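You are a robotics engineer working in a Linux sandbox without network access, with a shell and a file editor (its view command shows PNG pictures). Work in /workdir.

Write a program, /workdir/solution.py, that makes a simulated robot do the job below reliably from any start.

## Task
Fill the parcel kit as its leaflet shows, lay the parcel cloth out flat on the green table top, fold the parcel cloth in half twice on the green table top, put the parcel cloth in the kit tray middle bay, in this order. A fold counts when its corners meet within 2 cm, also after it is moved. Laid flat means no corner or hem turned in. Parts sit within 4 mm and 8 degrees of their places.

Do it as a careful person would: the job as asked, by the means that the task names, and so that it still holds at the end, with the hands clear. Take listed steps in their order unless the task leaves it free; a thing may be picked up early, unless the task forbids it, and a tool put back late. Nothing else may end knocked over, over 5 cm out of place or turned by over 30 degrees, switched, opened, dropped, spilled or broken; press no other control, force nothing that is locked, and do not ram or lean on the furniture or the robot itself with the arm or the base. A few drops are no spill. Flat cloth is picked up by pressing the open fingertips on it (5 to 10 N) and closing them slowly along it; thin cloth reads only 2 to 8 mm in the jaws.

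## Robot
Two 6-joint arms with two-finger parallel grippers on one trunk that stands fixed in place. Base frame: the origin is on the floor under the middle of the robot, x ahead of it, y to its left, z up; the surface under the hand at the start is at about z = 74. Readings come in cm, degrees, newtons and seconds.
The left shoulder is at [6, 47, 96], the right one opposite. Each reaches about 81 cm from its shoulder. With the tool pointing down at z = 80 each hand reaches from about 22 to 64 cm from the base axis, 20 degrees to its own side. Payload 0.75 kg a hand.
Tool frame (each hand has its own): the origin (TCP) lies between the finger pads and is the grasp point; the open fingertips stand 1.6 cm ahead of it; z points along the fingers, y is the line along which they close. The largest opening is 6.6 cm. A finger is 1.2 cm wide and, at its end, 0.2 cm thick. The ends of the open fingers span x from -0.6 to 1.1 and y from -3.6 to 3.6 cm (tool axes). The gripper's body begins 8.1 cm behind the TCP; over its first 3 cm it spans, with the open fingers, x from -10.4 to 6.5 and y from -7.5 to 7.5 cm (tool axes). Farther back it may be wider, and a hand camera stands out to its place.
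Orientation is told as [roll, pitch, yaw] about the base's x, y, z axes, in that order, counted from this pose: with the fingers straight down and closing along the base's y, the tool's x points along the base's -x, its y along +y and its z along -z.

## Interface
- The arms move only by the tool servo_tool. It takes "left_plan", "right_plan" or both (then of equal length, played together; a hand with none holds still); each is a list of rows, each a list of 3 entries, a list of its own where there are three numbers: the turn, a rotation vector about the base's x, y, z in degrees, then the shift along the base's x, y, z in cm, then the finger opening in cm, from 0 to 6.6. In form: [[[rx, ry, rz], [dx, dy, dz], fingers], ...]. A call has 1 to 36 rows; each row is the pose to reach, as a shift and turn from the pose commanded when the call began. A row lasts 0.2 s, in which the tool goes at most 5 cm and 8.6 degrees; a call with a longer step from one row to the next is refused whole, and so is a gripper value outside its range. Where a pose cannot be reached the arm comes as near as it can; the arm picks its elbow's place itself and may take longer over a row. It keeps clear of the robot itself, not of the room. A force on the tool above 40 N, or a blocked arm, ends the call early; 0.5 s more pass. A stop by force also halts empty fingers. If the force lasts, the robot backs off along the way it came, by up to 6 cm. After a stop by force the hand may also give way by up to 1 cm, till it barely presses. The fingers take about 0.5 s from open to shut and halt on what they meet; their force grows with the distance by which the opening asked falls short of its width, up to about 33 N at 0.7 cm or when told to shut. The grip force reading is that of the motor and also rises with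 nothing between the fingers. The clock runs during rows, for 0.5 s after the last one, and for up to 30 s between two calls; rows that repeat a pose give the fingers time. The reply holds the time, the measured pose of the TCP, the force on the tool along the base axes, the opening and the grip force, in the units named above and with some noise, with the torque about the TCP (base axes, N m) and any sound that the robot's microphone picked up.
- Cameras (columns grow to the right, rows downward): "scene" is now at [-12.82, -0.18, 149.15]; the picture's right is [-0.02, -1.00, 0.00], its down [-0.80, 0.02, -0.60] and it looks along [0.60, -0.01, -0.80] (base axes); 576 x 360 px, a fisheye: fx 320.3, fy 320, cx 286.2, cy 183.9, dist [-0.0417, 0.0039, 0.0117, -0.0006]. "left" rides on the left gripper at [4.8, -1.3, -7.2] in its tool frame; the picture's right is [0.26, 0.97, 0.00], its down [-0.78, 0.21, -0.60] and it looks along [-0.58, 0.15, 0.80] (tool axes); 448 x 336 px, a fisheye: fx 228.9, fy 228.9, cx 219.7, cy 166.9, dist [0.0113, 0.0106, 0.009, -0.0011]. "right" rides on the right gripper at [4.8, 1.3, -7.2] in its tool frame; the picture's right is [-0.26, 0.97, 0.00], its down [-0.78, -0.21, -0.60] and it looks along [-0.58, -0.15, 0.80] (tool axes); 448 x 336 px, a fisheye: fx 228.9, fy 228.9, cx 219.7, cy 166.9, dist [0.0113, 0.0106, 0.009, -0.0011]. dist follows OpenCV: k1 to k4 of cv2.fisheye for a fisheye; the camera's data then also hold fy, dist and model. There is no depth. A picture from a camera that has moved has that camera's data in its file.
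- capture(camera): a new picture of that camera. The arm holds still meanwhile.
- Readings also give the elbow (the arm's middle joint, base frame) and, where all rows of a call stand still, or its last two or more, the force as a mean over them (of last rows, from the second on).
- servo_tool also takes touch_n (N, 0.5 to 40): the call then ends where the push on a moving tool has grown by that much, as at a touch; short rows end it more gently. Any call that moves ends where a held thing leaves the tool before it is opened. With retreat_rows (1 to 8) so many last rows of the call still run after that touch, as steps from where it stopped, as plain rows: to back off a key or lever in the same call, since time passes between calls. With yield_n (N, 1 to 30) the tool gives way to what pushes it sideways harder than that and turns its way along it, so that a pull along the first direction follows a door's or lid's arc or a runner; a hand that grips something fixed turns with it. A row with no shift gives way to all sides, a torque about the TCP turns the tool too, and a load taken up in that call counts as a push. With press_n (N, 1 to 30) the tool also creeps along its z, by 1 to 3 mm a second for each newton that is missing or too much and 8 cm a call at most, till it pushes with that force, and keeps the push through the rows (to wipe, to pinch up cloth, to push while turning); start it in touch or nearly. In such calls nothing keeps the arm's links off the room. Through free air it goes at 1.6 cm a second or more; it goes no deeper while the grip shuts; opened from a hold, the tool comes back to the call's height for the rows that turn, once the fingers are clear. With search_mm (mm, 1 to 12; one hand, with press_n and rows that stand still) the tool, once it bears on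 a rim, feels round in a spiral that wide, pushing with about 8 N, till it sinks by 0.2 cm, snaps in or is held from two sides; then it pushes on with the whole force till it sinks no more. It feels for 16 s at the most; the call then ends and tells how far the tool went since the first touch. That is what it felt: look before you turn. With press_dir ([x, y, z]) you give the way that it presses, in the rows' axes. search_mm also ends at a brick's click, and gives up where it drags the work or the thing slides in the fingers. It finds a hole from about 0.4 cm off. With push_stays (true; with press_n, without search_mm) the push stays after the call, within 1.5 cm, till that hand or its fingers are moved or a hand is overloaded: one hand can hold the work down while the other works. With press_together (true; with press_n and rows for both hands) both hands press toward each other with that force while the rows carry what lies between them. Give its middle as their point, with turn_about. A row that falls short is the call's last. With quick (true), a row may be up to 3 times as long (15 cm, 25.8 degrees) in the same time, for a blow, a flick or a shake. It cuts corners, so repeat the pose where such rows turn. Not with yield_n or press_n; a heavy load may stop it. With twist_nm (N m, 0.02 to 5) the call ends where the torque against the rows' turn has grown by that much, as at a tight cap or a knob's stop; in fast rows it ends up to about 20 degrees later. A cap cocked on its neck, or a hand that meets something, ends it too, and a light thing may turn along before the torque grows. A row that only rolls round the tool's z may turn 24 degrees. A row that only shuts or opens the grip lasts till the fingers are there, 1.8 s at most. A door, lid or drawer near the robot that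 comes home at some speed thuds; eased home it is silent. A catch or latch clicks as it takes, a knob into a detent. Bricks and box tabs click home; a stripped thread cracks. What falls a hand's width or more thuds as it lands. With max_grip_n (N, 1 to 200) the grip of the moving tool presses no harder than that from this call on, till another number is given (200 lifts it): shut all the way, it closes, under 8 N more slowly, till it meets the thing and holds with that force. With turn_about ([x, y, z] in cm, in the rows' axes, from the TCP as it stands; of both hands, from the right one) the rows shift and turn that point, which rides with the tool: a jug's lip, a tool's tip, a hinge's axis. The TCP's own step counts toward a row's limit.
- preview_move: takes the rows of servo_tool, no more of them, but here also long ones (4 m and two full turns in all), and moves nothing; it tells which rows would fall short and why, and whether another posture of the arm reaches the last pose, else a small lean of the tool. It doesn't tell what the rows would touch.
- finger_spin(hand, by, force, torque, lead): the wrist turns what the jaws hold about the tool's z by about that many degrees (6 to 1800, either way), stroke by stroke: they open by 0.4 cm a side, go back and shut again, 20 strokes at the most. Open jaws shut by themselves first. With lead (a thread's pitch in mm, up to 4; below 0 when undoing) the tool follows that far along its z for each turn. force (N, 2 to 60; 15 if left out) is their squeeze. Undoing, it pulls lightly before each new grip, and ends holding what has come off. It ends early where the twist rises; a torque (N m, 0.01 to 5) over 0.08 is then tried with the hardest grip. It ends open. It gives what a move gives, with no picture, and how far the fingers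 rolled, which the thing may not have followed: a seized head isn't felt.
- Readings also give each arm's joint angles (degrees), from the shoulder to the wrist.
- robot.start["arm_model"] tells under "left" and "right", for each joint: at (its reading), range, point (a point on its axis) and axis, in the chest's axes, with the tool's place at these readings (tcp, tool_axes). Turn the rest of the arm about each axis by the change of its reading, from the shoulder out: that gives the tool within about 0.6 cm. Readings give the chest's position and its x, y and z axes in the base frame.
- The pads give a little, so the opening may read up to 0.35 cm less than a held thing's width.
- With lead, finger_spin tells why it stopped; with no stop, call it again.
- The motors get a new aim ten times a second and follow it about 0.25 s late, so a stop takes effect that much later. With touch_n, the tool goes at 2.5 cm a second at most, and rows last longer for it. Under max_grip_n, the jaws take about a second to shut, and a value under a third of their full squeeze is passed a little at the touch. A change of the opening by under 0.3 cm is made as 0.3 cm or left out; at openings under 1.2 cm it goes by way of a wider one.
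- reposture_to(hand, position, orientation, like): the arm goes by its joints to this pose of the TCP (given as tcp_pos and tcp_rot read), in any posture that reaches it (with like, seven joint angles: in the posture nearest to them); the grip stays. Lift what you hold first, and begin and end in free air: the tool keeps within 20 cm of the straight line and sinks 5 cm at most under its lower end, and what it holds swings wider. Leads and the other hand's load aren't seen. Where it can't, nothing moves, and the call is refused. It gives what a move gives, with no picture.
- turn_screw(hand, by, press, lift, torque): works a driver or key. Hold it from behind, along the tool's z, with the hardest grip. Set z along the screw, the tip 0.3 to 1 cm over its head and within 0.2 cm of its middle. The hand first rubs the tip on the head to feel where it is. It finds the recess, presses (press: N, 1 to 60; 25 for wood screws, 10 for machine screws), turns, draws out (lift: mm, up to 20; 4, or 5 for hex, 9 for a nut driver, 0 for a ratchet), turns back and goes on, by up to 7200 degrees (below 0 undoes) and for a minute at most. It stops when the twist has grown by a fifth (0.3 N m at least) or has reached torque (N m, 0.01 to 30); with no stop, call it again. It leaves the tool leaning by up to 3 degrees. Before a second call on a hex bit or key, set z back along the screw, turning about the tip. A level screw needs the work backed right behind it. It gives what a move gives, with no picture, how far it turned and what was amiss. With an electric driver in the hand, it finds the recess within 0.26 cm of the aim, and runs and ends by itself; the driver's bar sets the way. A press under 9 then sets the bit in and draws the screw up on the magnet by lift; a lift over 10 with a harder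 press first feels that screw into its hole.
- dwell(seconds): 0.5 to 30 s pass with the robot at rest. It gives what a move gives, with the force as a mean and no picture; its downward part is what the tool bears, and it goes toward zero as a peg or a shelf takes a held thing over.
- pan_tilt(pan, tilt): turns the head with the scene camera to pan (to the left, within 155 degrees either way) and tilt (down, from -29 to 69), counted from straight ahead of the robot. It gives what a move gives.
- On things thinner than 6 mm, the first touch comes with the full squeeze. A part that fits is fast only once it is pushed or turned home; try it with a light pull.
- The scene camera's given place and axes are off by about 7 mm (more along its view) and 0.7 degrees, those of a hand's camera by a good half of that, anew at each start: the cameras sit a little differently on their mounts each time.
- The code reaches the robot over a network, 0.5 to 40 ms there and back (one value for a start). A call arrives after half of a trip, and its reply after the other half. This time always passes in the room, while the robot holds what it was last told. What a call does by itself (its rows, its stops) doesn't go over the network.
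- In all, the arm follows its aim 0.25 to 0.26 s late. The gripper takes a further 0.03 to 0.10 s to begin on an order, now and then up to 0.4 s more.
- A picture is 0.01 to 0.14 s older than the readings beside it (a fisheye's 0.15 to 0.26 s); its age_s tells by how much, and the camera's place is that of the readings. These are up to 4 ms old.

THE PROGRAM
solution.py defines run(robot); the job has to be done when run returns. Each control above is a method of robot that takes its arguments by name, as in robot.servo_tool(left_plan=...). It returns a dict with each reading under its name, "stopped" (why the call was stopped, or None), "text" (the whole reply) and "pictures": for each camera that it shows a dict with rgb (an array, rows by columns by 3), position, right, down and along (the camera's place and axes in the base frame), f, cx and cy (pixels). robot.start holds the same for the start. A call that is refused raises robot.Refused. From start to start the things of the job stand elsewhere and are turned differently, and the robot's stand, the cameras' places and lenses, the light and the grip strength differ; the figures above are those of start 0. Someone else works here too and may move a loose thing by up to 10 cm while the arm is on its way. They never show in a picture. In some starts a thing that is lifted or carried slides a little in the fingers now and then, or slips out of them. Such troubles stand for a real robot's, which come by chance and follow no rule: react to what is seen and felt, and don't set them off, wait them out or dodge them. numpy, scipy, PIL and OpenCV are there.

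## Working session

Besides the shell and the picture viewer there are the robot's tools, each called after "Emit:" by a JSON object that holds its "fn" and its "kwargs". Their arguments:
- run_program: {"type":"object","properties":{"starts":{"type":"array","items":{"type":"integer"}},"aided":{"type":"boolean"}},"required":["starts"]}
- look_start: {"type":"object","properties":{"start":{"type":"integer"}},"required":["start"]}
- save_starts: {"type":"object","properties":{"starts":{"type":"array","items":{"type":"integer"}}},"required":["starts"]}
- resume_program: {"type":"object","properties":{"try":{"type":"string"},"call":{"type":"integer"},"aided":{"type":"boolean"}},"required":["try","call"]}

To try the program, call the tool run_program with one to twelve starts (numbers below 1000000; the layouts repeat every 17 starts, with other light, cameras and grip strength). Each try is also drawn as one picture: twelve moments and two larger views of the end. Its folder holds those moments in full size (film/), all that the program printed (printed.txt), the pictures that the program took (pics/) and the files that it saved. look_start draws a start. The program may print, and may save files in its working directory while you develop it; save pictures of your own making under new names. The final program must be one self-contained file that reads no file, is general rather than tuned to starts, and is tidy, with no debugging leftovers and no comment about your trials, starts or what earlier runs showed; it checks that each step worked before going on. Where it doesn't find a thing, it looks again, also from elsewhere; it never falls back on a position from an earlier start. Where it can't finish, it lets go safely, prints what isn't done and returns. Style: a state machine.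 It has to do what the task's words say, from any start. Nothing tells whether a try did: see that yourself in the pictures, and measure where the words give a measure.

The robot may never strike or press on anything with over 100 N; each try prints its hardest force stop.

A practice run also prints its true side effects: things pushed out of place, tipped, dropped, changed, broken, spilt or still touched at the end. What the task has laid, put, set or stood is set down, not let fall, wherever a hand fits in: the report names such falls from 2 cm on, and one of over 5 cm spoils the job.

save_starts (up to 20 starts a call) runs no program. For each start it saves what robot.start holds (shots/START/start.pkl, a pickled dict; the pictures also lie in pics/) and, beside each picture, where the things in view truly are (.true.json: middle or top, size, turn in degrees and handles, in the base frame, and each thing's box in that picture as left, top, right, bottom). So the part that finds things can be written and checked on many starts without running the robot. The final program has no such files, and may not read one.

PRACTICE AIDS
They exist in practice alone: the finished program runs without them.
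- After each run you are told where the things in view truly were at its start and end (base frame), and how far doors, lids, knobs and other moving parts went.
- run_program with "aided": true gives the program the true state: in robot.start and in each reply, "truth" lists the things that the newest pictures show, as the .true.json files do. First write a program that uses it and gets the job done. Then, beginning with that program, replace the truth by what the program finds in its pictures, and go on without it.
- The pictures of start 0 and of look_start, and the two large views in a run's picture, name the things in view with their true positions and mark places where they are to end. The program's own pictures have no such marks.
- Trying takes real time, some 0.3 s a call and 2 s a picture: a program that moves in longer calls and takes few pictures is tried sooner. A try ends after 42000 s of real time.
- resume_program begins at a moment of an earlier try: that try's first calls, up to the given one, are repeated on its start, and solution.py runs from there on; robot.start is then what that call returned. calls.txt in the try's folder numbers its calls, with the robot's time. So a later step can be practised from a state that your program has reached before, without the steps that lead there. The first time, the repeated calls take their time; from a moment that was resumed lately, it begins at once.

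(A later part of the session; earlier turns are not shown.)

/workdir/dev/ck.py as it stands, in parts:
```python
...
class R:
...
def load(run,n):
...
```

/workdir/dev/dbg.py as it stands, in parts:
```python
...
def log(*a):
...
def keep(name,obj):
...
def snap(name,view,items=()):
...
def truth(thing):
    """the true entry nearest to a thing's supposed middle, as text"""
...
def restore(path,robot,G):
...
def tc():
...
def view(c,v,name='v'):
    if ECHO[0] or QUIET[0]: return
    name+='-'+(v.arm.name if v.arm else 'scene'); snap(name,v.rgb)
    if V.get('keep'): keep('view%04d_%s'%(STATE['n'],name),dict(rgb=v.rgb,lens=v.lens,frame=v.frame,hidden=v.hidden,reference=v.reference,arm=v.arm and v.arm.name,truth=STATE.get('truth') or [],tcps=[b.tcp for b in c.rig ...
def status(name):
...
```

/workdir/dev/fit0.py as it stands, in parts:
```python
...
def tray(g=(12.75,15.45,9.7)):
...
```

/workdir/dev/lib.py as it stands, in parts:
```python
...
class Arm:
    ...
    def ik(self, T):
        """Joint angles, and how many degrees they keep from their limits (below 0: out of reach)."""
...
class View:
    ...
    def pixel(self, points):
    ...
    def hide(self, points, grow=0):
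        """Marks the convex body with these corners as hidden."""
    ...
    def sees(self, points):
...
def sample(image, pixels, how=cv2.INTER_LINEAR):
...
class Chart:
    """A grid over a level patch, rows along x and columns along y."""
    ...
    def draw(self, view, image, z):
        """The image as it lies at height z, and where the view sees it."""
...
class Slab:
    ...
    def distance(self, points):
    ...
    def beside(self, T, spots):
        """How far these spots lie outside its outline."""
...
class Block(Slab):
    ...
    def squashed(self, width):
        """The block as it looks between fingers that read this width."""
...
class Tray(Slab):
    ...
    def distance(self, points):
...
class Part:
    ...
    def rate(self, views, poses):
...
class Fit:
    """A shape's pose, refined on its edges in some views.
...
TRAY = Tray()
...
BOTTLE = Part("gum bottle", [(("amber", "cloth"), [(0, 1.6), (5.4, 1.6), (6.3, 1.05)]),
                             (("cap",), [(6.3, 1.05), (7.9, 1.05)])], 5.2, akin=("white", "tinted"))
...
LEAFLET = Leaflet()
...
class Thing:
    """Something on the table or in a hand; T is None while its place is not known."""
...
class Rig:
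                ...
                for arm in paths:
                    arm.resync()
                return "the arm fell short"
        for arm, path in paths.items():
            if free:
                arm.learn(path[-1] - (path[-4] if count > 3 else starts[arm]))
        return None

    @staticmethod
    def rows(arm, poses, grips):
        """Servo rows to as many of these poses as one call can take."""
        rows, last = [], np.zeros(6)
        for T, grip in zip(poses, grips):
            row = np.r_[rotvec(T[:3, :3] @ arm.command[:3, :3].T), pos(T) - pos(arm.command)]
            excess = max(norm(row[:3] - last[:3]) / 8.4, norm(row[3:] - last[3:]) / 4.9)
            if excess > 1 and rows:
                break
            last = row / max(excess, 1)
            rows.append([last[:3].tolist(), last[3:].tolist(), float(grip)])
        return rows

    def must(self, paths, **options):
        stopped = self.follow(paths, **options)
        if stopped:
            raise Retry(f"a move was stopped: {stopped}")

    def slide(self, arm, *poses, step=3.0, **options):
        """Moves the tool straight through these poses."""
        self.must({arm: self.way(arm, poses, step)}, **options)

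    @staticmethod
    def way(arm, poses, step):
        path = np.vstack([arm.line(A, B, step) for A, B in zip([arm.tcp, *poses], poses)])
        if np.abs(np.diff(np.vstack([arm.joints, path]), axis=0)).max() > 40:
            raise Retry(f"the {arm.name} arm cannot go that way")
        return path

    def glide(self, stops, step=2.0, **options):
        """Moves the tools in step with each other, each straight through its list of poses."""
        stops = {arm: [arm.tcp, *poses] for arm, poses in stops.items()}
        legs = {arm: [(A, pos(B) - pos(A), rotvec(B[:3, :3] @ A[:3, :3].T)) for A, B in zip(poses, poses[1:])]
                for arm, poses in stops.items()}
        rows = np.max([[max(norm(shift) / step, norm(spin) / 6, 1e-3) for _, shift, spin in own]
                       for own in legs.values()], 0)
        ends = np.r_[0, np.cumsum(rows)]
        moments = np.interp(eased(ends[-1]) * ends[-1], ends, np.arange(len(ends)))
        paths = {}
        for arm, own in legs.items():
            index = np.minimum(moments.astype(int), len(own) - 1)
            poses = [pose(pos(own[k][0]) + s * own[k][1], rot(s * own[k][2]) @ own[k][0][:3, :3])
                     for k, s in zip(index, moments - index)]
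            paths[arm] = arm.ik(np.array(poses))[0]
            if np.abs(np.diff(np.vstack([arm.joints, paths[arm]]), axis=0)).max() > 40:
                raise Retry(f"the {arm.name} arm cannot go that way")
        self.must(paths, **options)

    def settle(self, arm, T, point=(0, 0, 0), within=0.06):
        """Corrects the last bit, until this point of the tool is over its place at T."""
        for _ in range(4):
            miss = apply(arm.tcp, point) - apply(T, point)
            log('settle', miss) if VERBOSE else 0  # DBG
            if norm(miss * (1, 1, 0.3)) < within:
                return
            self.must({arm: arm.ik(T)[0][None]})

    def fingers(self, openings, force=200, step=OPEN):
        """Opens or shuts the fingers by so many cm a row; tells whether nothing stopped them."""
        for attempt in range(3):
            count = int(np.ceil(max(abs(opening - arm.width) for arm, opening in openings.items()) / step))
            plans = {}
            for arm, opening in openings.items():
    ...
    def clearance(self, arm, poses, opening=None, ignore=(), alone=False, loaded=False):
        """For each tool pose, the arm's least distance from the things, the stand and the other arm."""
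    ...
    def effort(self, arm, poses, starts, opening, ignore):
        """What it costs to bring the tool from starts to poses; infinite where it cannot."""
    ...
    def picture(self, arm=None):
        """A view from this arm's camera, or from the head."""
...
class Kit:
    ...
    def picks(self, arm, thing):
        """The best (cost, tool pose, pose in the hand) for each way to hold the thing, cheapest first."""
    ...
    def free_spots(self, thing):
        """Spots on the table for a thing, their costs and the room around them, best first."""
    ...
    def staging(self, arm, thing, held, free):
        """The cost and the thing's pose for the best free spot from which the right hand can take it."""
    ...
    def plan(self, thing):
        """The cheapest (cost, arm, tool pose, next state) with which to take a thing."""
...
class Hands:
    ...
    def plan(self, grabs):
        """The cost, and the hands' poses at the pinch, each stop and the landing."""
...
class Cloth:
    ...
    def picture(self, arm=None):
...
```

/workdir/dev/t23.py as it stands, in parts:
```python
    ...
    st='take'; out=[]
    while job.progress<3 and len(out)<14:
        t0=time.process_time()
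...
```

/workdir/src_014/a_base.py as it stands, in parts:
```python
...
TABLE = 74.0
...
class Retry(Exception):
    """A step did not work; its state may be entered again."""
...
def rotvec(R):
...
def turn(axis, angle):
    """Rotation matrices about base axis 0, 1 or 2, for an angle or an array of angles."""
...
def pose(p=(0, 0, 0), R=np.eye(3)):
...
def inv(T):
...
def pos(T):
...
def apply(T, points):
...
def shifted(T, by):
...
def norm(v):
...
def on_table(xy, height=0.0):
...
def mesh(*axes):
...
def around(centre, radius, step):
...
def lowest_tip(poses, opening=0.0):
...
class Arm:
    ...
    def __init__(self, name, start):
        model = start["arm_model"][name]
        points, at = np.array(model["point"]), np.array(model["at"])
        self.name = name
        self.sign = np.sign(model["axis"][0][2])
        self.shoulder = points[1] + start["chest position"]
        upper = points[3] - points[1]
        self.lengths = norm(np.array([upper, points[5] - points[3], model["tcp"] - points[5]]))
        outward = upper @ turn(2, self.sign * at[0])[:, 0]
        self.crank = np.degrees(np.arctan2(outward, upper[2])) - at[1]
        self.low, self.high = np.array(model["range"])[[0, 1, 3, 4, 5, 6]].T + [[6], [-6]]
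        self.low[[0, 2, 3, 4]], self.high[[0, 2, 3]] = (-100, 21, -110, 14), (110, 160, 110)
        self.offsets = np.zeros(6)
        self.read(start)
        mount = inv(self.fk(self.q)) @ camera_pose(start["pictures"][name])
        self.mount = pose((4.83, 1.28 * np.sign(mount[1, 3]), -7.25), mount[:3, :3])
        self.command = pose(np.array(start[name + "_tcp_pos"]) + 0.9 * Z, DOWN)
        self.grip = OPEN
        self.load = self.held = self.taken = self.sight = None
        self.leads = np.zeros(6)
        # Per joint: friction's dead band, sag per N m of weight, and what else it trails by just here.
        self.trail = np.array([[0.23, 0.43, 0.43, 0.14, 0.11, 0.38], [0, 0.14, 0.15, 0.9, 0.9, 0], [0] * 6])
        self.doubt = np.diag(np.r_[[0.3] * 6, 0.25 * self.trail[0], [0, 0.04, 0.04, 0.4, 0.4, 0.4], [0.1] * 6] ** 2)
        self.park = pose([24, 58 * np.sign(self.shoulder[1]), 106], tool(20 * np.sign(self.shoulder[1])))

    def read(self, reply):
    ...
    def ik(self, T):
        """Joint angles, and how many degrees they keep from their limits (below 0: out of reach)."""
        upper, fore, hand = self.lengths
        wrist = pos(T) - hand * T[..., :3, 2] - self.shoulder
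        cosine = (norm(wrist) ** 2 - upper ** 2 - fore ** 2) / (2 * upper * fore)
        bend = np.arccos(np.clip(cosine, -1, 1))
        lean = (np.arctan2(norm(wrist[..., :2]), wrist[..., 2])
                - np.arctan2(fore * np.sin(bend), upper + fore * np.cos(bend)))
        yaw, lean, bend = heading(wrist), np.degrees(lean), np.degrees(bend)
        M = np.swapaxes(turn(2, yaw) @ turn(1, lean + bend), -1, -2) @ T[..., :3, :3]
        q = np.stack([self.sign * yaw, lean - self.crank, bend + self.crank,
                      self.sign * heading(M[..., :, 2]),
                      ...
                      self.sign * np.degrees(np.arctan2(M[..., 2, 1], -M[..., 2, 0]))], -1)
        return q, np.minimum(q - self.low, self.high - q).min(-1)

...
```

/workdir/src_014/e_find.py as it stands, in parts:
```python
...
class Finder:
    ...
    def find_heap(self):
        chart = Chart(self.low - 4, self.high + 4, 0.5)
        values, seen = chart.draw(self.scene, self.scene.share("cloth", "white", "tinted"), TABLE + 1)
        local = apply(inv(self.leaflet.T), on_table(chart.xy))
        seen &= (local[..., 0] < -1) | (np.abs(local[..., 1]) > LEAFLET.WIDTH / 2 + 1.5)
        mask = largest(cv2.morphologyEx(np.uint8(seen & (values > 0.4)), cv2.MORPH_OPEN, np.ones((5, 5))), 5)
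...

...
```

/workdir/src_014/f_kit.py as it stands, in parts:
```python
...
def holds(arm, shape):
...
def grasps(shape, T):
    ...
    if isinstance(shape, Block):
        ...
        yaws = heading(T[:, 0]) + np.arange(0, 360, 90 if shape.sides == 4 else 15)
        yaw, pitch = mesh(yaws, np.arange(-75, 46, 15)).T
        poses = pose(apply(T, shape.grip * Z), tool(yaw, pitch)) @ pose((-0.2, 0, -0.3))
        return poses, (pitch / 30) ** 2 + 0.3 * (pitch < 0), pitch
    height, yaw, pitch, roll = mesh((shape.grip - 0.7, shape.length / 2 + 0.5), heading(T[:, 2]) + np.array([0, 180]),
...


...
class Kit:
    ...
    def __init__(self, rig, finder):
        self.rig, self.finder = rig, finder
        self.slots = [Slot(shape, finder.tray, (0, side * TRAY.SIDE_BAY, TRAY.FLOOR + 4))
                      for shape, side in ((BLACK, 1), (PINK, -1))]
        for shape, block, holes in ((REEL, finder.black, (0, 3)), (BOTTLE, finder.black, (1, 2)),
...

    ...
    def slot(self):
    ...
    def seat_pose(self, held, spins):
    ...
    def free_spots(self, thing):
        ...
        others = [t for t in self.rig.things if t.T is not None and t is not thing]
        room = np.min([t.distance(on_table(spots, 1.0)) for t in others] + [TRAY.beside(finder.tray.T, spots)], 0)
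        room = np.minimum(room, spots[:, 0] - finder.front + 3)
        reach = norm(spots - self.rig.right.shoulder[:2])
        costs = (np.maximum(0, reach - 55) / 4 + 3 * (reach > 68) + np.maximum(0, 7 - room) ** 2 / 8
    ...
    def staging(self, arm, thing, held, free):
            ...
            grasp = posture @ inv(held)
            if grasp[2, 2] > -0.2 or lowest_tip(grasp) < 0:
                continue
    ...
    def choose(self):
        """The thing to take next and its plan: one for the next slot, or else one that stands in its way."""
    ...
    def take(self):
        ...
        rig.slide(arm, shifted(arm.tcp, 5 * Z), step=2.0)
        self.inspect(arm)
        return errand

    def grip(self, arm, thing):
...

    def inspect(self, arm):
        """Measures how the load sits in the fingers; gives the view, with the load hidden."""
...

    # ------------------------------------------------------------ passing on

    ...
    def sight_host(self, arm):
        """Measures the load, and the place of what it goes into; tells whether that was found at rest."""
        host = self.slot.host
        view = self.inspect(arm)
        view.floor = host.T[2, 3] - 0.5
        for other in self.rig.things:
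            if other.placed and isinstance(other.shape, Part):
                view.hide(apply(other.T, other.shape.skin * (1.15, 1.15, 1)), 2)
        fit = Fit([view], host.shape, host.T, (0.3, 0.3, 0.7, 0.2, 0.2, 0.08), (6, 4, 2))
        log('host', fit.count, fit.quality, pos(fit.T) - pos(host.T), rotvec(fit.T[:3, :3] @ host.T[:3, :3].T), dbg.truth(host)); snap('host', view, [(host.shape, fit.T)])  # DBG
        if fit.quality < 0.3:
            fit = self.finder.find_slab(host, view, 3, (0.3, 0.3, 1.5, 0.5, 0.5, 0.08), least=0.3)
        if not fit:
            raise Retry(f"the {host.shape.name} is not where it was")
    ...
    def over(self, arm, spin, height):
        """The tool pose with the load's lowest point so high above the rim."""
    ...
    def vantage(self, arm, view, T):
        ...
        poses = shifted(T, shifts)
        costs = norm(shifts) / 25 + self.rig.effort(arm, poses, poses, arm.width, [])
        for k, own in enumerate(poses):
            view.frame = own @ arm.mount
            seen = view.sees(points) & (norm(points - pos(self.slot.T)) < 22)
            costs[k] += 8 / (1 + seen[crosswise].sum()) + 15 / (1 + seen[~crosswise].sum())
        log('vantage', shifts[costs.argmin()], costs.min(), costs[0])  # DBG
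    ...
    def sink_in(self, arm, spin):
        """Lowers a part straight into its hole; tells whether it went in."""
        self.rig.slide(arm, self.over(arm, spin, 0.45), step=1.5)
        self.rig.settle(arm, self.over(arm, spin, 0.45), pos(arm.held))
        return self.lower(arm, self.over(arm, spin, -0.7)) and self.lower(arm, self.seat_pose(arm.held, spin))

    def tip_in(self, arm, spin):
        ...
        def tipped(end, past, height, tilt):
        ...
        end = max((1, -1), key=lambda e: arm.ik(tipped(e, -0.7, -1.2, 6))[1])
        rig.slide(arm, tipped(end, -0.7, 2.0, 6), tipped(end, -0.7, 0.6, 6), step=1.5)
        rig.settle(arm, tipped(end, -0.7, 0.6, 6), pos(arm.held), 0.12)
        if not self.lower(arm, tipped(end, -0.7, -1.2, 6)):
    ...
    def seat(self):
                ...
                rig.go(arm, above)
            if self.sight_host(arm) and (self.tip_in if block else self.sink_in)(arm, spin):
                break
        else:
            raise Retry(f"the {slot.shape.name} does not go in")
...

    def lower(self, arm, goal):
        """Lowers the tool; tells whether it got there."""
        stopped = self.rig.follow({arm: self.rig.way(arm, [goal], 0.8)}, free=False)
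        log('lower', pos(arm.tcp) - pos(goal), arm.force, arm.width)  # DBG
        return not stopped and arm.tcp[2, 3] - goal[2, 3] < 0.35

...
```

```bash
cd /workdir && python3 - <<'EOF'
import re
def sub(f,a,b,n=1):
    s=open(f).read(); assert s.count(a)>=1,(f,a); open(f,'w').write(s.replace(a,b) if n==0 else s.replace(a,b,n))
# limits
sub('src/a_base.py','''.T + [[6], [-6]]
        self.low[[0, 2, 3, 4]], self.high[[0, 2, 3]] = (-100, 21, -110, 14), (110, 160, 110)''','''.T + [[3], [-3]]
        self.low[[0, 2, 3, 4]], self.high[[0, 2, 3]] = (-100, 21, -110, 13), (110, 160, 110)''')
sub('src/a_base.py','np.minimum(q - self.low, self.high - q).min(-1)','np.minimum(q - self.offsets - self.low, self.high + self.offsets - q).min(-1)')
sub('src/a_base.py','self.load = self.held = self.taken = self.sight = None\n','self.load = self.held = self.taken = self.sight = None\n        self.verified = False\n')
# heap
sub('src/e_find.py','chart = Chart(self.low - 4, self.high + 4, 0.5)\n        values, seen = chart.draw(self.scene, self.scene.share("cloth", "white", "tinted"), TABLE + 1)',
 'chart = Chart((18, -55), (74, 42), 0.5)\n        values, seen = chart.draw(self.scene, self.scene.share("cloth", "white", "tinted"), TABLE + 1)')
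sub('src/e_find.py','(np.abs(local[..., 1]) > LEAFLET.WIDTH / 2 + 1.5)','(local[..., 1] < -LEAFLET.WIDTH / 2 - 1.5)')
# grasps
sub('src/f_kit.py','''mesh(yaws, np.arange(-75, 46, 15)).T''','''mesh(yaws, (-75, -60, -52, -45, -37, -30, -15, 0, 15, 30, 45)).T''')
sub('src/f_kit.py','''(pitch / 30) ** 2 + 0.3 * (pitch < 0), pitch''','''(pitch / 30) ** 2 + 0.3 * (pitch < 0) + 2.5 * (pitch > 20), pitch''')
sub('src/f_kit.py','''        self.rig, self.finder = rig, finder
        self.slots =''','''        self.rig, self.finder = rig, finder
        self.shunned = []
        self.slots =''')
sub('src/f_kit.py','''        room = np.min([t.distance(on_table(spots, 1.0)) for t in others] + [TRAY.beside(finder.tray.T, spots)], 0)
        room = np.minimum(room, spots[:, 0] - finder.front + 3)
''','''        room = np.min([t.distance(on_table(spots, 1.0)) - 1.5 * (t is finder.cloth) for t in others]
                      + [norm(spots - spot) - 2 for spot in self.shunned]
                      + [TRAY.beside(finder.tray.T, spots), spots[:, 0] - finder.front + 3], 0)
''')
sub('src/f_kit.py','lowest_tip(grasp) < 0:','lowest_tip(grasp) < -0.4:')
s=open('src/f_kit.py').read()
a=s.index('    def inspect(self, arm):'); b=s.index('    # ------------------------------------------------------------ passing on')
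s=s[:a]+'''    @staticmethod
    def block_in_hand(arm, view):
        """The best fit of the held block, and whether it shows that the block has slid."""
        shape, tcp = arm.load.shape.squashed(arm.width), arm.tcp
        starts = [tcp @ pose((x, 0, z), turn(1, tilt)) @ arm.taken
                  for x, z, tilt in ((0, 0, 0), (0, 0.6, 0), (0, 0, 6), (0, 0, -6), (0.7, 0, 0), (-0.7, 0, 0))]
        firm = Fit([view], shape, starts[0], (1, 1, 1, 0.2, 0.1, 0.1), (5, 3, 2), tcp, 1.0)
        loose = max((Fit([view], shape, start, (2, 4, 1.5, 0.5, 0.15, 0.4), (8, 5, 3, 2), tcp) for start in starts),
                    key=lambda fit: fit.count)
        log('inspect', shape.name, [(f.count, round(f.quality, 2), (pos(f.T) - pos(starts[0])) @ tcp[:3, :3], rotvec(f.T[:3, :3] @ starts[0][:3, :3].T) @ tcp[:3, :3]) for f in (firm, loose)])  # DBG
        return (loose, True) if loose.quality > max(0.35, firm.quality + 0.13) else (firm, False)

    @staticmethod
    def part_in_hand(arm, view):
        """The best fit of the held part, and whether it shows that the part has slid."""
        shape, tcp = arm.load.shape, arm.tcp
        T, middle, spin = tcp @ arm.taken, shape.length / 2 * Z, 3 if shape.sides == 4 else 0.01
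        frame = pose(pos(tcp), np.array([np.cross(tcp[:3, 1], T[:3, 2]), tcp[:3, 1], T[:3, 2]]).T)
        x, z, tilt = mesh(np.linspace(-1.2, 1.2, 9), np.linspace(-3, 2, 15), np.linspace(-36, 36, 19)).T
        poses = tcp @ pose(np.c_[x, 0 * x, z], turn(1, tilt)) @ arm.taken
        scores = shape.rate([view], poses) - 0.02 * (np.abs(x) + np.abs(z) + np.abs(tilt) / 15)
        starts = [T]
        for _ in range(4):
            k = scores.argmax()
            starts.append(poses[k])
            scores[(np.abs(z - z[k]) < 0.8) & (np.abs(tilt - tilt[k]) < 9)] = -np.inf

        def value(fit):
            change = norm(apply(fit.T, middle) - apply(T, middle)) + norm(rotvec(fit.T[:3, :3] @ T[:3, :3].T)) / 10
            return fit.quality + 0.3 * shape.rate([view], fit.T[None])[0] - 0.03 * change

        firm = Fit([view], shape, T, (0.7, 1.0, spin, 0.12, 0.1, 0.03), (7, 4, 2), frame)
        loose = max((Fit([view], shape, start, (0.7, 4, spin, 0.25, 0.1, 0.5), (8, 5, 3, 2), frame) for start in starts),
                    key=value)
        log('inspect', shape.name, [(f.count, round(f.quality, 2), value(f), (pos(f.T) - pos(T)) @ tcp[:3, :3], rotvec(f.T[:3, :3] @ T[:3, :3].T) @ tcp[:3, :3]) for f in (firm, loose)])  # DBG
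        return (loose, True) if loose.quality > 0.33 and value(loose) > value(firm) + 0.25 else (firm, False)

    def inspect(self, arm):
        """Measures how the load sits in the fingers; gives the view, with the load hidden."""
        thing, tcp = arm.load, arm.tcp
        if not holds(arm, thing.shape):
            raise Retry(f"the {thing.shape.name} has left the fingers")
        view = self.rig.picture(arm)
        T = tcp @ arm.taken  # DBG
        fit, slid = (self.block_in_hand if isinstance(thing.shape, Block) else self.part_in_hand)(arm, view)
        if slid:
            arm.taken = inv(tcp) @ fit.T
        arm.held = inv(tcp) @ fit.T if fit.quality > 0.25 else arm.taken
        arm.verified, thing.T = fit.quality > 0.33, tcp @ arm.held
        log('   held', slid, dbg.truth(thing))  # DBG
        snap('inspect', view, [(thing.shape, T), (thing.shape, thing.T)]); keep('inspect%04d' % dbg.STATE['n'], (view.rgb, view.lens, view.frame, view.hidden, view.reference, tcp, T, thing.shape.name, arm.width))  # DBG
        view.hide(apply(thing.T, thing.shape.skin), 5)
        return view

'''+s[b:]
open('src/f_kit.py','w').write(s)
sub('src/f_kit.py','''        self.inspect(arm)
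        goal = target @ inv(arm.held)
''','''        view = self.inspect(arm)
        ground = on_table(around(Thing(thing.shape, target).middle, 2.4, 0.4))
        cloth = sample(view.share("cloth", "white", "tinted"), view.pixel(ground))[view.sees(ground)] > 0.5
        log('ground', cloth.sum(), len(cloth))  # DBG
        if cloth.sum() > 0.3 * len(cloth) + 5:
            self.shunned.append(ground.mean(0)[:2])
            raise Retry(f"the spot for the {thing.shape.name} is not bare")
        goal = target @ inv(arm.held)
        goal = shifted(goal, max(0, TABLE + 0.1 - lowest_tip(goal)) * Z)
''')
sub('src/f_kit.py','''        costs = norm(shifts) / 25 + self.rig.effort(arm, poses, poses, arm.width, [])
''','''        costs = norm(shifts) / 25 + self.rig.effort(arm, poses, poses, arm.width, [])
        gaps = np.min([self.rig.clearance(arm, shifted(poses, -share * shifts * (1, 1, 0)), loaded=True)
                       for share in (0, 0.33, 0.66)], 0)
        costs += 10 * np.maximum(0, 1.5 - gaps)
''')
sub('src/f_kit.py','''        """Lowers a part straight into its hole; tells whether it went in."""
        self.rig.slide(arm, self.over(arm, spin, 0.45), step=1.5)
        self.rig.settle(arm, self.over(arm, spin, 0.45), pos(arm.held))
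        return self.lower(arm, self.over(arm, spin, -0.7)) and self.lower(arm, self.seat_pose(arm.held, spin))
''','''        """Lowers a part straight into its hole; tells whether it went in. A stop on the rim tells where its foot is."""
        self.rig.slide(arm, self.over(arm, spin, 0.45), step=1.5)
        self.rig.settle(arm, self.over(arm, spin, 0.45), pos(arm.held))
        if all(self.lower(arm, self.over(arm, spin, -depth)) for depth in (0.7, 1.5, 2.4)):
            return self.lower(arm, self.seat_pose(arm.held, spin), 0.8)
        depth = (self.over(arm, spin, 0) - arm.tcp)[2, 3]
        if not -0.3 < depth < 0.55:
            arm.taken = arm.held = arm.held @ pose((depth - 0.15) * Z)
        return False
''')
sub('src/f_kit.py','''        rig.slide(arm, tipped(end, -0.7, 2.0, 6), tipped(end, -0.7, 0.6, 6), step=1.5)
''','''        above = tipped(end, -0.7, 2.0, 6)
        level = shifted(self.over(arm, spin, 0), (arm.tcp - self.over(arm, spin, 0))[2, 3] * Z)
        rig.slide(arm, level, above, tipped(end, -0.7, 0.6, 6), step=1.5)
''')
sub('src/f_kit.py','''            if self.sight_host(arm) and (self.tip_in if block else self.sink_in)(arm, spin):
                break
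''','''            steady = self.sight_host(arm)
            if attempt and not block and not arm.verified:
                raise Retry(f"the {slot.shape.name} is not seen well in the fingers")
            if steady and (self.tip_in if block else self.sink_in)(arm, spin):
                break
''')
sub('src/f_kit.py','''    def lower(self, arm, goal):
        """Lowers the tool; tells whether it got there."""''','''    def lower(self, arm, goal, within=0.35):
        """Lowers the tool; tells whether it got there."""''')
sub('src/f_kit.py','arm.tcp[2, 3] - goal[2, 3] < 0.35','arm.tcp[2, 3] - goal[2, 3] < within')
sub('src/f_kit.py','''        above = tipped(end, -0.7, 2.0, 6)
        level = shifted(self.over(arm, spin, 0), (arm.tcp - self.over(arm, spin, 0))[2, 3] * Z)
        rig.slide(arm, level, above, tipped(end, -0.7, 0.6, 6), step=1.5)
''','''        level = self.over(arm, spin, 0)
        level[2, 3] = arm.tcp[2, 3]
        rig.slide(arm, level, tipped(end, -0.7, 2.0, 6), tipped(end, -0.7, 0.6, 6), step=1.5)
''')
sub('dev/dbg.py',"tray=c.finder.tray.T,leaflet=c.finder.leaflet.T","tray=c.rig.things[0].T,leaflet=c.rig.things[3].T")
EOF
python3 dev/build.py; cat > /tmp/h3.py <<'EOF'
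import sys; sys.path.insert(0,'/workdir/dev')
from ck import *
import os
from multiprocessing import Pool
def fix(job):
    job.kit.shunned=[]
    for a in job.rig.arms:
        a.verified=False; a.low=np.array([-100,-101,21,-110,13,-172.]); a.high=np.array([110,67,160,110,123,172.])
    job.finder.find_heap()
def one(d):
    cv2.setNumThreads(1); out=[]
    for f in sorted(glob.glob(d+'/keep/ck*.pkl')):
        job,state=dbg.restore(f,R(),vars(lib))
        if state!='take' or not job.kit.slot or any(s.thing is True for s in job.kit.slots): continue
        fix(job); t0=time.process_time()
        h=job.finder.cloth.shape; m=h.chart.xy[h.gaps<0]
        if not out: out.append('heap %s %s true %s'%(m.min(0),m.max(0),dbg.tc() and dbg.tc()['centre']))
        try:
            th,pl=job.kit.choose(); out.append('%s:%s%s %s %.0f'%(f[-8:-4],th.shape.name.split()[-1] if isinstance(th.shape,Part) else th.shape.name[:5],'' if th.shape is job.kit.slot.shape else '(!)',pl[1].name[0]+pl[3][:3],pl[0]))
        except Retry as e: out.append('%s:RETRY %s'%(f[-8:-4],e))
    return d[-7:]+' '+'; '.join(out)
with Pool(2) as p:
    for r in p.imap(one,sorted(glob.glob('/workdir/runs/014_*'))): print(r)
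EOF
OMP_NUM_THREADS=1 timeout 570 python3 /tmp/h3.py
```

```text
start17 heap [ 35. -10.] [62.5 17.5] true [46.1, 7.1, 75.7]; 0035:black lpas 7; 0067:pink  lpas 7; 0100:reel rsea 3; 0113:reel rsea 0; 0131:reel lset 5; 0144:reel rsea 0; 0163:bottle rsea 0; 0180:bottle rsea 0; 0196:candle rsea 0; 0214:candle lset 6; 0227:candle rsea 0; 0246:stick lset 2; 0260:stick rsea 0; 0276:stick lset 2; 0290:stick rsea 0; 0307:seal lset 4; 0320:seal rsea 0
start18 heap [ 40.5 -20.5] [66.5  0.5] true [49.8, -8.8, 75.8]; 0035:black lpas 7; 0066:pink  lpas 7; 0098:reel rsea 1; 0117:reel rsea 3; 0131:reel rsea 0; 0147:bottle rsea 0; 0161:bottle lset 10; 0174:bottle lset 10; 0187:bottle lset 9; 0199:bottle lset 9; 0211:bottle lset 9; 0223:bottle lset 9
start19 heap [ 39.  -13.5] [64.   8.5] true [47.6, -1.3, 75.6]; 0035:black lpas 7; 0067:pink  lpas 7; 0099:reel rsea 3; 0116:reel rsea 0; 0133:reel lset 5; 0146:reel rsea 0; 0165:bottle rsea 0; 0182:bottle rsea 0; 0196:candle rsea 0; 0210:candle rsea 3; 0223:candle rsea 0; 0240:stick lset 4; 0254:stick rsea 0; 0272:stick lset 1; 0286:stick rsea 0; 0302:seal rsea 0
start20 heap [ 36.5 -25. ] [64.5  0. ] true [48.1, -9.7, 75.9]; 0035:black lpas 7; 0067:pink  lpas 7; 0099:reel rsea 1; 0115:reel lset 6; 0128:reel rsea 0; 0148:bottle rsea 0; 0164:bottle rsea 0; 0180:candle rsea 0; 0194:candle rsea 0; 0212:stick rset 6; 0225:stick rsea 0; 0241:stick lset 1; 0255:stick rsea 0; 0270:seal rsea 0; 0279:seal rsea 0
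start21 heap [ 43.  -31.5] [ 69.5 -10.5] true [53.4, -18.7, 75.8]; 0035:black lpas 7; 0067:pink  lpas 7; 0099:reel rsea 0; 0114:reel rsea 1; 0129:bottle rsea 0; 0144:bottle rsea 0; 0160:candle rsea 0; 0178:candle rsea 0; 0196:stick rset 1; 0208:stick rsea 0; 0225:stick rset 1; 0237:stick rsea 0; 0253:seal rsea 0
start22 heap [ 37.5 -18. ] [63.  2.] true [46.9, -6.4, 76.0]; 0036:black lpas 7; 0068:pink  lpas 7; 0100:reel rsea 0; 0118:reel lset 4; 0131:reel rsea 0; 0149:bottle rsea 1; 0167:bottle rsea 0; 0184:candle rsea 0; 0198:candle rsea 0; 0212:stick rset 1; 0225:stick rsea 0; 0243:stick rset 6; 0256:stick rsea 1; 0286:stick rset 10; 0298:stick rsea 1; 0314:seal rsea 0
start24 heap [ 38.5 -18.5] [65.   5.5] true [48.6, -4.1, 75.6]; 0035:black lpas 7; 0066:pink  lpas 7; 0080:pink  lpas 7; 0112:reel rsea 3; 0125:reel rsea 0; 0142:reel lset 9; 0145:reel lset 9; 0157:reel rsea 0; 0175:bottle rsea 0; 0198:bottle rsea 1; 0215:candle rsea 0; 0233:candle lset 5; 0246:candle rsea 0; 0261:stick lset 1; 0276:stick rsea 0; 0291:stick lset 1; 0304:stick rsea 0; 0319:seal rsea 0
start25 heap [ 41.5 -18.5] [67.5  7. ] true [52.0, -4.3, 75.8]; 0035:black lpas 7; 0081:pink  lpas 7; 0113:reel rsea 0; 0131:reel rsea 1; 0148:bottle rsea 0; 0166:bottle rsea 0; 0182:candle rsea 0; 0196:candle rsea 2; 0212:stick lset 1; 0225:stick rsea 0; 0243:stick rset 1; 0256:stick rsea 0; 0274:seal rsea 0
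start26 heap [ 39.5 -16. ] [64.5  4.5] true [48.9, -4.5, 75.9]; 0035:black lpas 7; 0082:pink  lpas 7; 0115:reel rsea 2; 0139:reel lset 6; 0152:reel rsea 0; 0155:reel rset 11; 0170:bottle(!) rset 4; 0173:bottle(!) rset 4; 0187:reel rsea 0; 0210:bottle rsea 0; 0225:seal(!) rset 4; 0237:bottle rset 5; 0250:bottle rsea 0; 0265:candle rsea 1; 0282:seal(!) rset 10; 0287:candle rset 10
start28 heap [ 36.5 -19.5] [60.5  3. ] true [46.1, -7.1, 75.7]; 0036:black lpas 7; 0070:pink  lpas 7; 0105:reel rsea 1; 0119:reel lset 6; 0132:reel rsea 0; 0148:bottle rsea 0; 0166:bottle rsea 3; 0179:bottle rsea 0
start29 heap [ 46. -20.] [71.  5.] true [54.6, -5.9, 75.7]; 0035:black lpas 7; 0066:pink  lpas 7; 0098:reel rsea 1; 0115:reel lset 5; 0128:reel rsea 0; 0147:bottle rsea 0; 0161:bottle rsea 3; 0175:candle rsea 0; 0189:candle rsea 2; 0204:stick rset 1; 0216:stick rsea 0; 0234:stick rset 1; 0246:stick rsea 0; 0264:seal rsea 0; 0305:seal rsea 0; 0345:seal rsea 0
start31 heap [ 37. -20.] [60.5  3.5] true [45.9, -5.6, 75.7]; 0079:black lpas 7; 0111:pink  lpas 7; 0144:reel rsea 0; 0162:reel rsea 3; 0175:reel rsea 0; 0193:bottle rsea 0; 0210:bottle rsea 0; 0226:candle rsea 0; 0244:candle rsea 1; 0262:stick rset 1; 0274:stick rsea 0; 0316:stick rset 10; 0329:stick rsea 0; 0347:stick rset 1; 0360:stick rsea 0; 0375:seal rsea 0
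```

```bash
cd /workdir && awk -F'[][ ]' '$2>=160 && $2<=176' runs/014_start18/log.txt | grep -v "learn\|slab\|survey" | cut -c1-260; cat > /tmp/h4.py <<'EOF'
import sys; sys.path.insert(0,'/workdir/dev')
exec(open('/tmp/h3.py').read().split('def one')[0])
job=load('014_start18',161); fix(job); k=job.kit
th=[t for t in job.finder.parts if t.shape is BOTTLE and not t.placed][0]; print(dbg.fmt(th.T))
for a in job.rig.arms:
    for c,T,h in k.picks(a,th)[:6]: print(a.name,round(c,1),dbg.fmt(T),a.ik(T), k.staging(a,th,h,k.free_spots(th))[0])
print(k.plan(th))
EOF
python3 /tmp/h4.py
```

```text
[161 321] shows gum bottle 0.67 0.61
[161 321] seated gum bottle mine-true [1.03 0.43 0.05] true [35.5, -30.6, 78.3] yaw 146.0 tilt 0
[161 321] STATE take CHECKPOINT 161 23.90 -31.05 320.80
[161 321] plan gum bottle P(62.58 2.71 74.00|x -0.0|z 0.000 0.000 1.000) inf None (None None)
[161 321] plan candle P(48.48 15.39 74.01|x 0.0|z 0.000 -0.000 1.000) 4.79 left (P(48.56 15.31 81.05|x 135.0|z 0.183 -0.183 -0.966) set down)
[164 330] track candle 0.80 ((0.81 (48.70 15.60) 1.00))
[164 330] spot candle P(48.53 15.49 74.00|x 0.0|z 0.000 -0.000 1.000) [ 0.05  0.1  -0.01] mine-true [ 0.53  0.69 -0.2 ] true [48.0, 14.8, 78.2] yaw -116.0 tilt 0 grasp P(48.56 15.31 81.05|x 135.0|z 0.183 -0.183 -0.966)
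[166 334] grip candle 1.89 2.00 [-1.3  0.6  1.6]
[168 336] inspect candle ((42 0.71 [-0.16  0.09  0.  ] [-0.21 -0.6   0.  ]) (46 0.75 [-0.18  0.07 -0.26] [-0.14 -1.69  0.  ]))
[168 336]    held False mine-true [ 0.53  0.62 -0.24] true [47.9, 14.9, 82.4] yaw -116.0 tilt 1
[168 336] STATE set down CHECKPOINT 168 48.00 -57.85 335.80
[170 338] inspect candle ((34 0.58 [-0.19  0.08 -0.01] [-0.28 -0.39  0.  ]) (46 0.77 [-0.18  0.06 -0.26] [-0.06 -2.28 -0.  ]))
[170 338]    held True mine-true [ 0.64  0.75 -0.01] true [38.5, -3.9, 82.2] yaw -131.0 tilt 1
[172 342] set down P(39.00 -3.00 74.00|x -15.0|z 0.000 0.000 1.000) [ 0.09 -0.12  0.24] [-7.6 11.2  2.2] P(39.09 -3.27 80.74|x 120.0|z 0.114 -0.199 -0.973)
[174 345] STATE take CHECKPOINT 174 38.01 -57.87 345.20
[174 345] plan gum bottle P(62.58 2.71 74.00|x -0.0|z 0.000 0.000 1.000) inf None (None None)
[174 345] plan parcel seal P(44.27 -12.96 74.02|x 0.0|z -0.000 -0.000 1.000) 4.28 right (P(44.37 -12.79 80.92|x -120.0|z 0.000 0.000 -1.000) set down)
P(62.58 2.71 74.00|x -0.0|z 0.000 0.000 1.000)
left 4.0 P(62.52 2.75 79.55|x 150.0|z 0.612 -0.354 -0.707) (array([ 40.03,  63.98,  45.72, -15.94,  26.63,  21.45]), np.float64(3.255985694645574)) 1.6814507749444967
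left 4.4 P(62.47 2.74 79.54|x 165.0|z 0.761 -0.204 -0.616) (array([ 44.25,  65.41,  46.53, -50.78,  29.8 ,  65.78]), np.float64(1.823575862142519)) 1.4059467157080263
left 5.4 P(62.42 2.75 79.52|x 165.0|z 0.837 -0.224 -0.500) (array([ 45.05,  64.55,  53.23, -77.9 ,  26.33,  92.68]), np.float64(2.682198071972877)) 1.7121865173977053
left 6.9 P(62.27 2.89 79.27|x -30.0|z 0.612 -0.354 -0.707) (array([  40.08,   63.45,   47.38,  -16.67,   25.56, -157.72]), np.float64(3.7849975533227393)) 1.3085851393737051
(np.float64(9.632747248275116), <lib.Arm object at 0x7f48f2865fd0>, array([[-0.61,  0.5 ,  0.61, 62.52],
       [ 0.35,  0.87, -0.35,  2.75],
       [-0.71,  0.  , -0.71, 79.55],
       [ 0.  ,  0.  ,  0.  ,  1.  ]]), 'set down')
```

```bash
cd /workdir && cat dev/t22.py; cat dev/fake.py | head -80; sed -i 's/job.progress<3 and len(out)<14/job.progress<5 and len(out)<20/' dev/t23.py; (OMP_NUM_THREADS=1 timeout 500 python3 dev/t23.py "[0,1,2]" &  OMP_NUM_THREADS=1 timeout 500 python3 dev/t23.py "[9,5,14]"; wait) 2>&1 | cut -c1-600
```

```text
# the cloth states on the kinematic stand-in with a drawn cloth
import sys,time,os; sys.path.insert(0,'/workdir/dev')
import fake,dbg,lib; from lib import *
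G=vars(lib); dbg.ECHO[0]=False; dbg.QUIET[0]=True; L=[]
lib.log=lambda *a: L.append(a)
dbg.V.update(eval(os.environ.get('V','{}')))
def tilts(Ts): return [round(float(np.degrees(np.arccos(-T[2,2])))) for T in Ts or []]
def rect(m,a,b): return np.array([m+s*a/2+t*b/2 for s,t in ((1,1),(1,-1),(-1,-1),(-1,1))])
def step(job,st):
    t0,r0=time.process_time(),job.rig.robot.t
    try: n=job.STATES[st](job)
    except Retry as e: n='RETRY '+str(e)
    return '%s>%s %.0fcpu %.0fs'%(st,n,time.process_time()-t0,job.rig.robot.t-r0)
for s in eval(sys.argv[1]):
    job=fake.make(G,s); R=job.rig.robot; c=job.cloth; print('==',s,'front',job.finder.front,'board %.1f wall %.1f'%(c.board,c.wall),flush=True)
    c.hands.stretch=lambda p:[37,25,41.5][s%3] if 'spans' in sys.argv else 36.8
    c.left_behind=lambda *a: False
    near=np.clip(c.board-SHORT-4.4,job.finder.front+1.3,max(22,job.finder.front+1.3))
    if 'heap' in sys.argv:
        t=next(t for t in R.truth if t['name']=='parcel cloth'); P=np.array(t['corners']+t['own_corners'])[:,:2]; R.poly=cv2.convexHull(np.float32(P))[:,0]
        step(job,'inspect'); print(step(job,'spread'),[(dbg.fmt(a[1:7]),tilts(a[7])) for a in L if a[0]=='lay']); L.clear()
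    if 'again' in sys.argv:
        R.poly=rect(on_table((near+SHORT/2,9.3)),X*SHORT,Y*LONG); c.expect(R.poly.mean(0),X*SHORT,Y*LONG); c.tail=X; c.lengthwise=90
        step(job,'inspect'); print(step(job,'spread'),[(dbg.fmt(a[1:7]),tilts(a[7])) for a in L if a[0]=='lay']); L.clear()
    if 'fold' in sys.argv:
        Rz=turn(2,float(s%5-2)*1.5)
        R.poly=rect(on_table((near+SHORT/2,float(os.environ.get('YC',9.3)))),Rz@X*SHORT,Rz@Y*LONG); c.expect(R.poly.mean(0),X*SHORT,Y*LONG)
        lt=c.lay_tail
        def lay_tail(tail,hang):
            l,w=c.SIZES[c.folds]; R.poly=rect(tail.mean(0)+(l/4+.4)*X,l/2*X,w*Y); return lt(tail,hang)
        c.lay_tail=lay_tail
        for k in (1,2):
            step(job,'inspect'); r=step(job,'fold')
            print(' ',r,[(a[2],a[3].round(1).tolist(),round(float(a[4]),1)) for a in L if a[0]=='fold way'][-3:],sum(a[0]=='fold way' for a in L),'tilts',[tilts(p) for a in L if a[0]=='fold plan' for p in a[2][:1]],[tilts(a[2]) for a in L if a[0]=='close']); L.clear()
            if c.folds!=k: break
        else:
            step(job,'inspect'); print(' ',step(job,'stow'),[round(float(a[3]),1) for a in L if a[0]=='stow way'],[tilts(a[4]) for a in L if a[0]=='stow'],step(job,'check')[:12]); L.clear()
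# kinematic stand-in for the robot, to catch coding errors
import sys,pickle,json; sys.path.insert(0,'/workdir/dev')
import dbg; dbg.ECHO[0]=True
import numpy as np
def make(G,s,filled=True):
    import t11
    for k in ('Rig','Finder','Kit','View','LEAFLET','Heap','Chart'): setattr(t11,k,G[k])
    rig,f,kit=t11.build(s); start=rig.robot.start
    truth=json.load(open(f'/workdir/shots/{s}/pics/000_scene.true.json'))['things']
    from scipy.spatial.transform import Rotation as Ro
    class Fake:
        class Refused(Exception): pass
        def __init__(s): s.start=start; s.T={a.name:a.park.copy() for a in rig.arms}; s.w={a.name:6.6 for a in rig.arms}; s.t=0
        def reply(s,**k):
            r=dict(time=s.t,stopped=None,text='',truth=truth,**k)
            for n,T in s.T.items():
                r[n+'_tcp_pos']=T[:3,3].tolist(); r[n+'_tcp_rot']=Ro.from_matrix(T[:3,:3]@G['DOWN']).as_euler('xyz',True).tolist(); r[n+'_gripper_width']=max(s.w[n],.35); r[n+'_contact_force']=[0,0,0]
            return r
        def servo_tool(s,left_plan=None,right_plan=None,**o):
            for n,p in (('left',left_plan),('right',right_plan)):
                if p:
                    assert len(p)<=36
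                    a=np.array([[0]*6]+[r[0]+r[1] for r in p]); d=np.diff(a,axis=0); assert G['norm'](d[:,3:]).max()<5.01 and G['norm'](d[:,:3]).max()<8.7
                    s.T[n]=G['pose'](s.T[n][:3,3]+p[-1][1],G['rot'](p[-1][0])@s.T[n][:3,:3]); s.w[n]=p[-1][2]
            s.t+=.5+.2*len(left_plan or right_plan); return s.reply()
        def capture(s,camera):
            p=dict(start['pictures'][camera])
            if getattr(s,'poly',None) is not None:
                import cv2
                h,w=p['rgb'].shape[:2]; a=getattr(rig,camera,None); F=a.tcp@a.mount if a else G['camera_pose'](p)
                uv=np.stack(np.meshgrid(np.arange(w),np.arange(h)),-1).reshape(-1,1,2).astype(np.float64)
                d=cv2.fisheye.undistortPoints(uv,np.array([[p['f'],0,p['cx']],[0,p['fy'],p['cy']],[0,0,1]]),np.array(p['dist'],float))[:,0]
                d=np.c_[d,np.ones(len(d))]@F[:3,:3].T; P=F[:3,3]+d*((74.15-F[2,3])/np.minimum(d[:,2],-1e-3))[:,None]
                m=np.zeros((2000,2000),np.uint8); cv2.fillPoly(m,[np.int32((np.array(s.poly)[:,:2]+(0,100))*10)],1)
                c=np.clip(np.int32((P[:,:2]+(0,100))*10),0,1999); ins=m[c[:,1],c[:,0]].reshape(h,w,1)
                p['rgb']=np.uint8(np.where(ins,(215,205,180),(85,125,95)))
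                if a:
                    v=G['View'](p,F); [v.hide(G['apply'](a.tcp,x)) for x in G['finger_points'](a.width,(1.6,-5,-7))]; p['rgb'][v.hidden>0]=(40,40,36)
            return s.reply(pictures={camera:p})
        def pan_tilt(s,**k): return s.reply()
        def dwell(s,**k): return s.reply()
    rig.robot=Fake()
    for a in rig.arms: a.command=a.park.copy(); a.trail[:]=0; a.learn=lambda m:None
    job=G['Job'].__new__(G['Job']); job.__init__(rig.robot); job.rig,job.finder,job.kit=rig,f,kit; job.cloth=G['Cloth'](rig,f); f.front=max(17.9,f.tray.T[0,3]-17); f.overview=lambda: None; f.follow=lambda *a: None; rig.robot.truth=truth
    for a in rig.arms+[None]: rig.picture(a)
    while kit.slot and filled:
        sl=kit.slot; t=next(t for t in rig.things if t.shape is not None and getattr(t.shape,'name','')==sl.shape.name and not t.placed); t.T,t.placed,sl.thing=sl.T,True,t
    return job
if __name__=='__main__':
    G={'__name__':'x'}; exec(compile(open('/workdir/solution.py').read(),'/workdir/solution.py','exec'),G)
    for s in eval(sys.argv[1]):
        job=make(G,s); print('==',s,job.STATES[sys.argv[2] if len(sys.argv)>2 else 'finish'](job))
9 ['take 1', 'pass on 0', 'seat 1', 'take 1', 'pass on 0', 'seat 1', 'take 0', 'seat 0', 'take 0', 'set down 0', 'take 0', 'seat 0', 'take 0', 'seat 0'] ['([0 4 6] 1.48 16.39)', '([-4 -4  6] 1.24 15.99)'] t 235.3000000000001
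5 ['take 1', 'pass on 1', 'seat 1', 'take 1', 'pass on 0', 'seat 1', 'take 0', 'seat 0', 'take 0', 'set down 0', 'take 0', 'seat 0', 'take 0', 'seat 0'] ['([-4  7  6] 1.33 15.86)', '([ 4 -7  0] 1.52 17.39)'] t 223.80000000000013
14 ['take 1', 'pass on 0', 'seat 1', 'take 1', 'pass on 0', 'seat 1', 'take 0', 'seat 0', 'take 0', 'seat 0', 'take 0', 'seat 0'] ['([ 0 -7  0] 0.97 15.40)', '([ 4 -7  0] 1.52 17.01)'] t 190.8000000000001
0 ['take 1', 'pass on 0', 'seat 1', 'take 1', 'pass on 0', 'seat 1', 'take 0', 'seat 0', 'take 0', 'set down 0', 'take 0', 'seat 0', 'take 0', 'seat 0'] ['([ 0 -7  0] 0.94 15.34)', '([-4 -4  6] 1.37 16.42)'] t 221.10000000000008
1 ['take 1', 'pass on 0', 'seat 1', 'take 1', 'pass on 1', 'seat 1', 'take 0', 'seat 0', 'take 0', 'seat 0', 'take 1', 'seat 0'] ['([0 7 6] 0.97 15.43)', '([-4  4  0] 1.13 23.31)'] t 190.00000000000009
2 ['take 1', 'pass on 1', 'seat 1', 'take 1', 'pass on 0', 'seat 1', 'take 0', 'seat 0', 'take 0', 'set down 0', 'take 0', 'seat 0', 'take 0', 'seat 0'] ['([0 7 6] 1.39 15.85)', '([-4 -4  6] 1.34 16.42)'] t 229.00000000000014
```

```bash
cd /workdir && export OMP_NUM_THREADS=1; (timeout 560 python3 dev/t22.py "range(0,9)" heap again spans > /tmp/o1 2>&1 & timeout 560 python3 dev/t22.py "range(9,17)" heap again spans > /tmp/o2 2>&1; wait); cat /tmp/o1 /tmp/o2 | cut -c1-200
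```

```text
== 0 front 17.9 board 52.2 wall -17.4
the cloth is not flat yet: it measures 25.6 by 20.7 cm
spread>inspect 2cpu 38s [('(37 1.00 19.20 26.10 0 0)', [32, 32])]
spread>inspect 2cpu 34s [('(37 -1.00 19.20 26.10 0 0)', [0, 0])]
== 1 front 22.0 board 59.6 wall -27.4
the cloth is not flat yet: it measures 24.1 by 16.5 cm
spread>inspect 2cpu 42s [('(25 -1.00 23.30 26.80 0 0)', [0, 12])]
spread>inspect 2cpu 38s [('(25 -1.00 23.30 40.50 0 0)', [0, 8])]
== 2 front 17.9 board 51.8 wall -22.4
the cloth is not flat yet: it measures 19.2 by 17.5 cm
spread>inspect 2cpu 38s [('(41.50 1.00 20.75 23.00 0 0)', [24, 24])]
spread>inspect 2cpu 34s [('(41.50 -1.00 20.75 23.00 0 0)', [0, 0])]
== 3 front 17.9 board 52.9 wall -32.4
the cloth is not flat yet: it measures 26.3 by 22.2 cm
spread>inspect 2cpu 40s [('(37 -1.00 19.36 26.10 0 0)', [0, 0])]
spread>inspect 2cpu 34s [('(37 -1.00 19.36 26.10 0 0)', [0, 0])]
== 4 front 22.0 board 58.9 wall -37.4
the cloth is not flat yet: it measures 24.2 by 19.1 cm
spread>inspect 2cpu 38s [('(25 1.00 23.30 26.80 0 0)', [12, 12])]
spread>inspect 2cpu 38s [('(25 -1.00 23.30 40.50 0 0)', [0, 8])]
== 5 front 17.9 board 47.8 wall -32.4
the cloth is not flat yet: it measures 23.6 by 17.7 cm
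spread>inspect 2cpu 36s [('(41.50 1.00 20.75 23.00 0 0)', [24, 24])]
spread>inspect 2cpu 34s [('(41.50 -1.00 20.75 23.00 0 0)', [0, 0])]
== 6 front 22.0 board 62.0 wall -27.4
the cloth is not flat yet: it measures 22.5 by 18.9 cm
spread>inspect 2cpu 39s [('(37 -1.00 23.30 26.10 0 0)', [0, 4])]
spread>inspect 2cpu 34s [('(37 -1.00 23.30 26.10 0 0)', [0, 8])]
== 7 front 17.9 board 57.3 wall -22.4
the cloth is not flat yet: it measures 25.0 by 19.7 cm
spread>inspect 2cpu 42s [('(25 -1.00 22.00 26.80 0 0)', [0, 8])]
spread>inspect 2cpu 38s [('(25 -1.00 22.00 40.50 0 0)', [0, 0])]
== 8 front 22.0 board 53.8 wall -27.4
the cloth is not flat yet: it measures 21.8 by 21.4 cm
spread>inspect 2cpu 36s [('(41.50 1.00 24.85 23.00 0 0)', [4, 4])]
spread>inspect 2cpu 33s [('(41.50 -1.00 24.85 23.00 0 0)', [0, 4])]
== 9 front 22.0 board 58.3 wall -27.4
the cloth is not flat yet: it measures 23.3 by 16.8 cm
spread>inspect 1cpu 37s [('(37 -1.00 23.30 26.10 0 0)', [0, 8])]
spread>inspect 2cpu 34s [('(37 -1.00 23.30 26.10 0 0)', [0, 8])]
== 10 front 17.9 board 56.1 wall -22.4
the cloth is not flat yet: it measures 20.5 by 21.4 cm
spread>inspect 2cpu 40s [('(25 1.00 22.00 26.80 0 0)', [16, 16])]
spread>inspect 2cpu 38s [('(25 -1.00 22.00 40.50 0 0)', [0, 0])]
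== 11 front 17.9 board 52.2 wall -27.4
the cloth is not flat yet: it measures 24.2 by 19.6 cm
spread>inspect 2cpu 39s [('(41.50 -1.00 20.75 23.00 0 0)', [0, 4])]
spread>inspect 2cpu 33s [('(41.50 -1.00 20.75 23.00 0 0)', [0, 0])]
== 12 front 22.0 board 61.6 wall -27.4
the cloth is not flat yet: it measures 20.2 by 23.8 cm
spread>inspect 2cpu 37s [('(37 1.00 23.30 26.10 0 0)', [12, 12])]
spread>inspect 2cpu 34s [('(37 -1.00 23.30 26.10 0 0)', [0, 8])]
== 13 front 17.9 board 53.1 wall -32.4
the cloth is not flat yet: it measures 17.1 by 23.4 cm
spread>inspect 2cpu 42s [('(25 -1.00 19.63 26.80 0 0)', [0, 4])]
spread>inspect 2cpu 38s [('(25 -1.00 19.63 40.50 0 0)', [0, 0])]
== 14 front 22.0 board 58.0 wall -27.4
the cloth is not flat yet: it measures 24.0 by 20.7 cm
spread>inspect 2cpu 36s [('(41.50 1.00 24.85 23.00 0 0)', [4, 4])]
spread>inspect 2cpu 33s [('(41.50 -1.00 24.85 23.00 0 0)', [0, 4])]
== 15 front 17.9 board 58.5 wall -32.4
the cloth is not flat yet: it measures 13.7 by 23.1 cm
spread>inspect 2cpu 37s [('(37 1.00 22.00 26.10 0 0)', [16, 16])]
spread>inspect 2cpu 34s [('(37 -1.00 22.00 26.10 0 0)', [0, 0])]
== 16 front 22.0 board 60.0 wall -27.4
the cloth is not flat yet: it measures 19.7 by 19.8 cm
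spread>inspect 2cpu 39s [('(25 1.00 23.30 26.80 0 0)', [12, 12])]
spread>inspect 2cpu 38s [('(25 -1.00 23.30 40.50 0 0)', [0, 8])]
```

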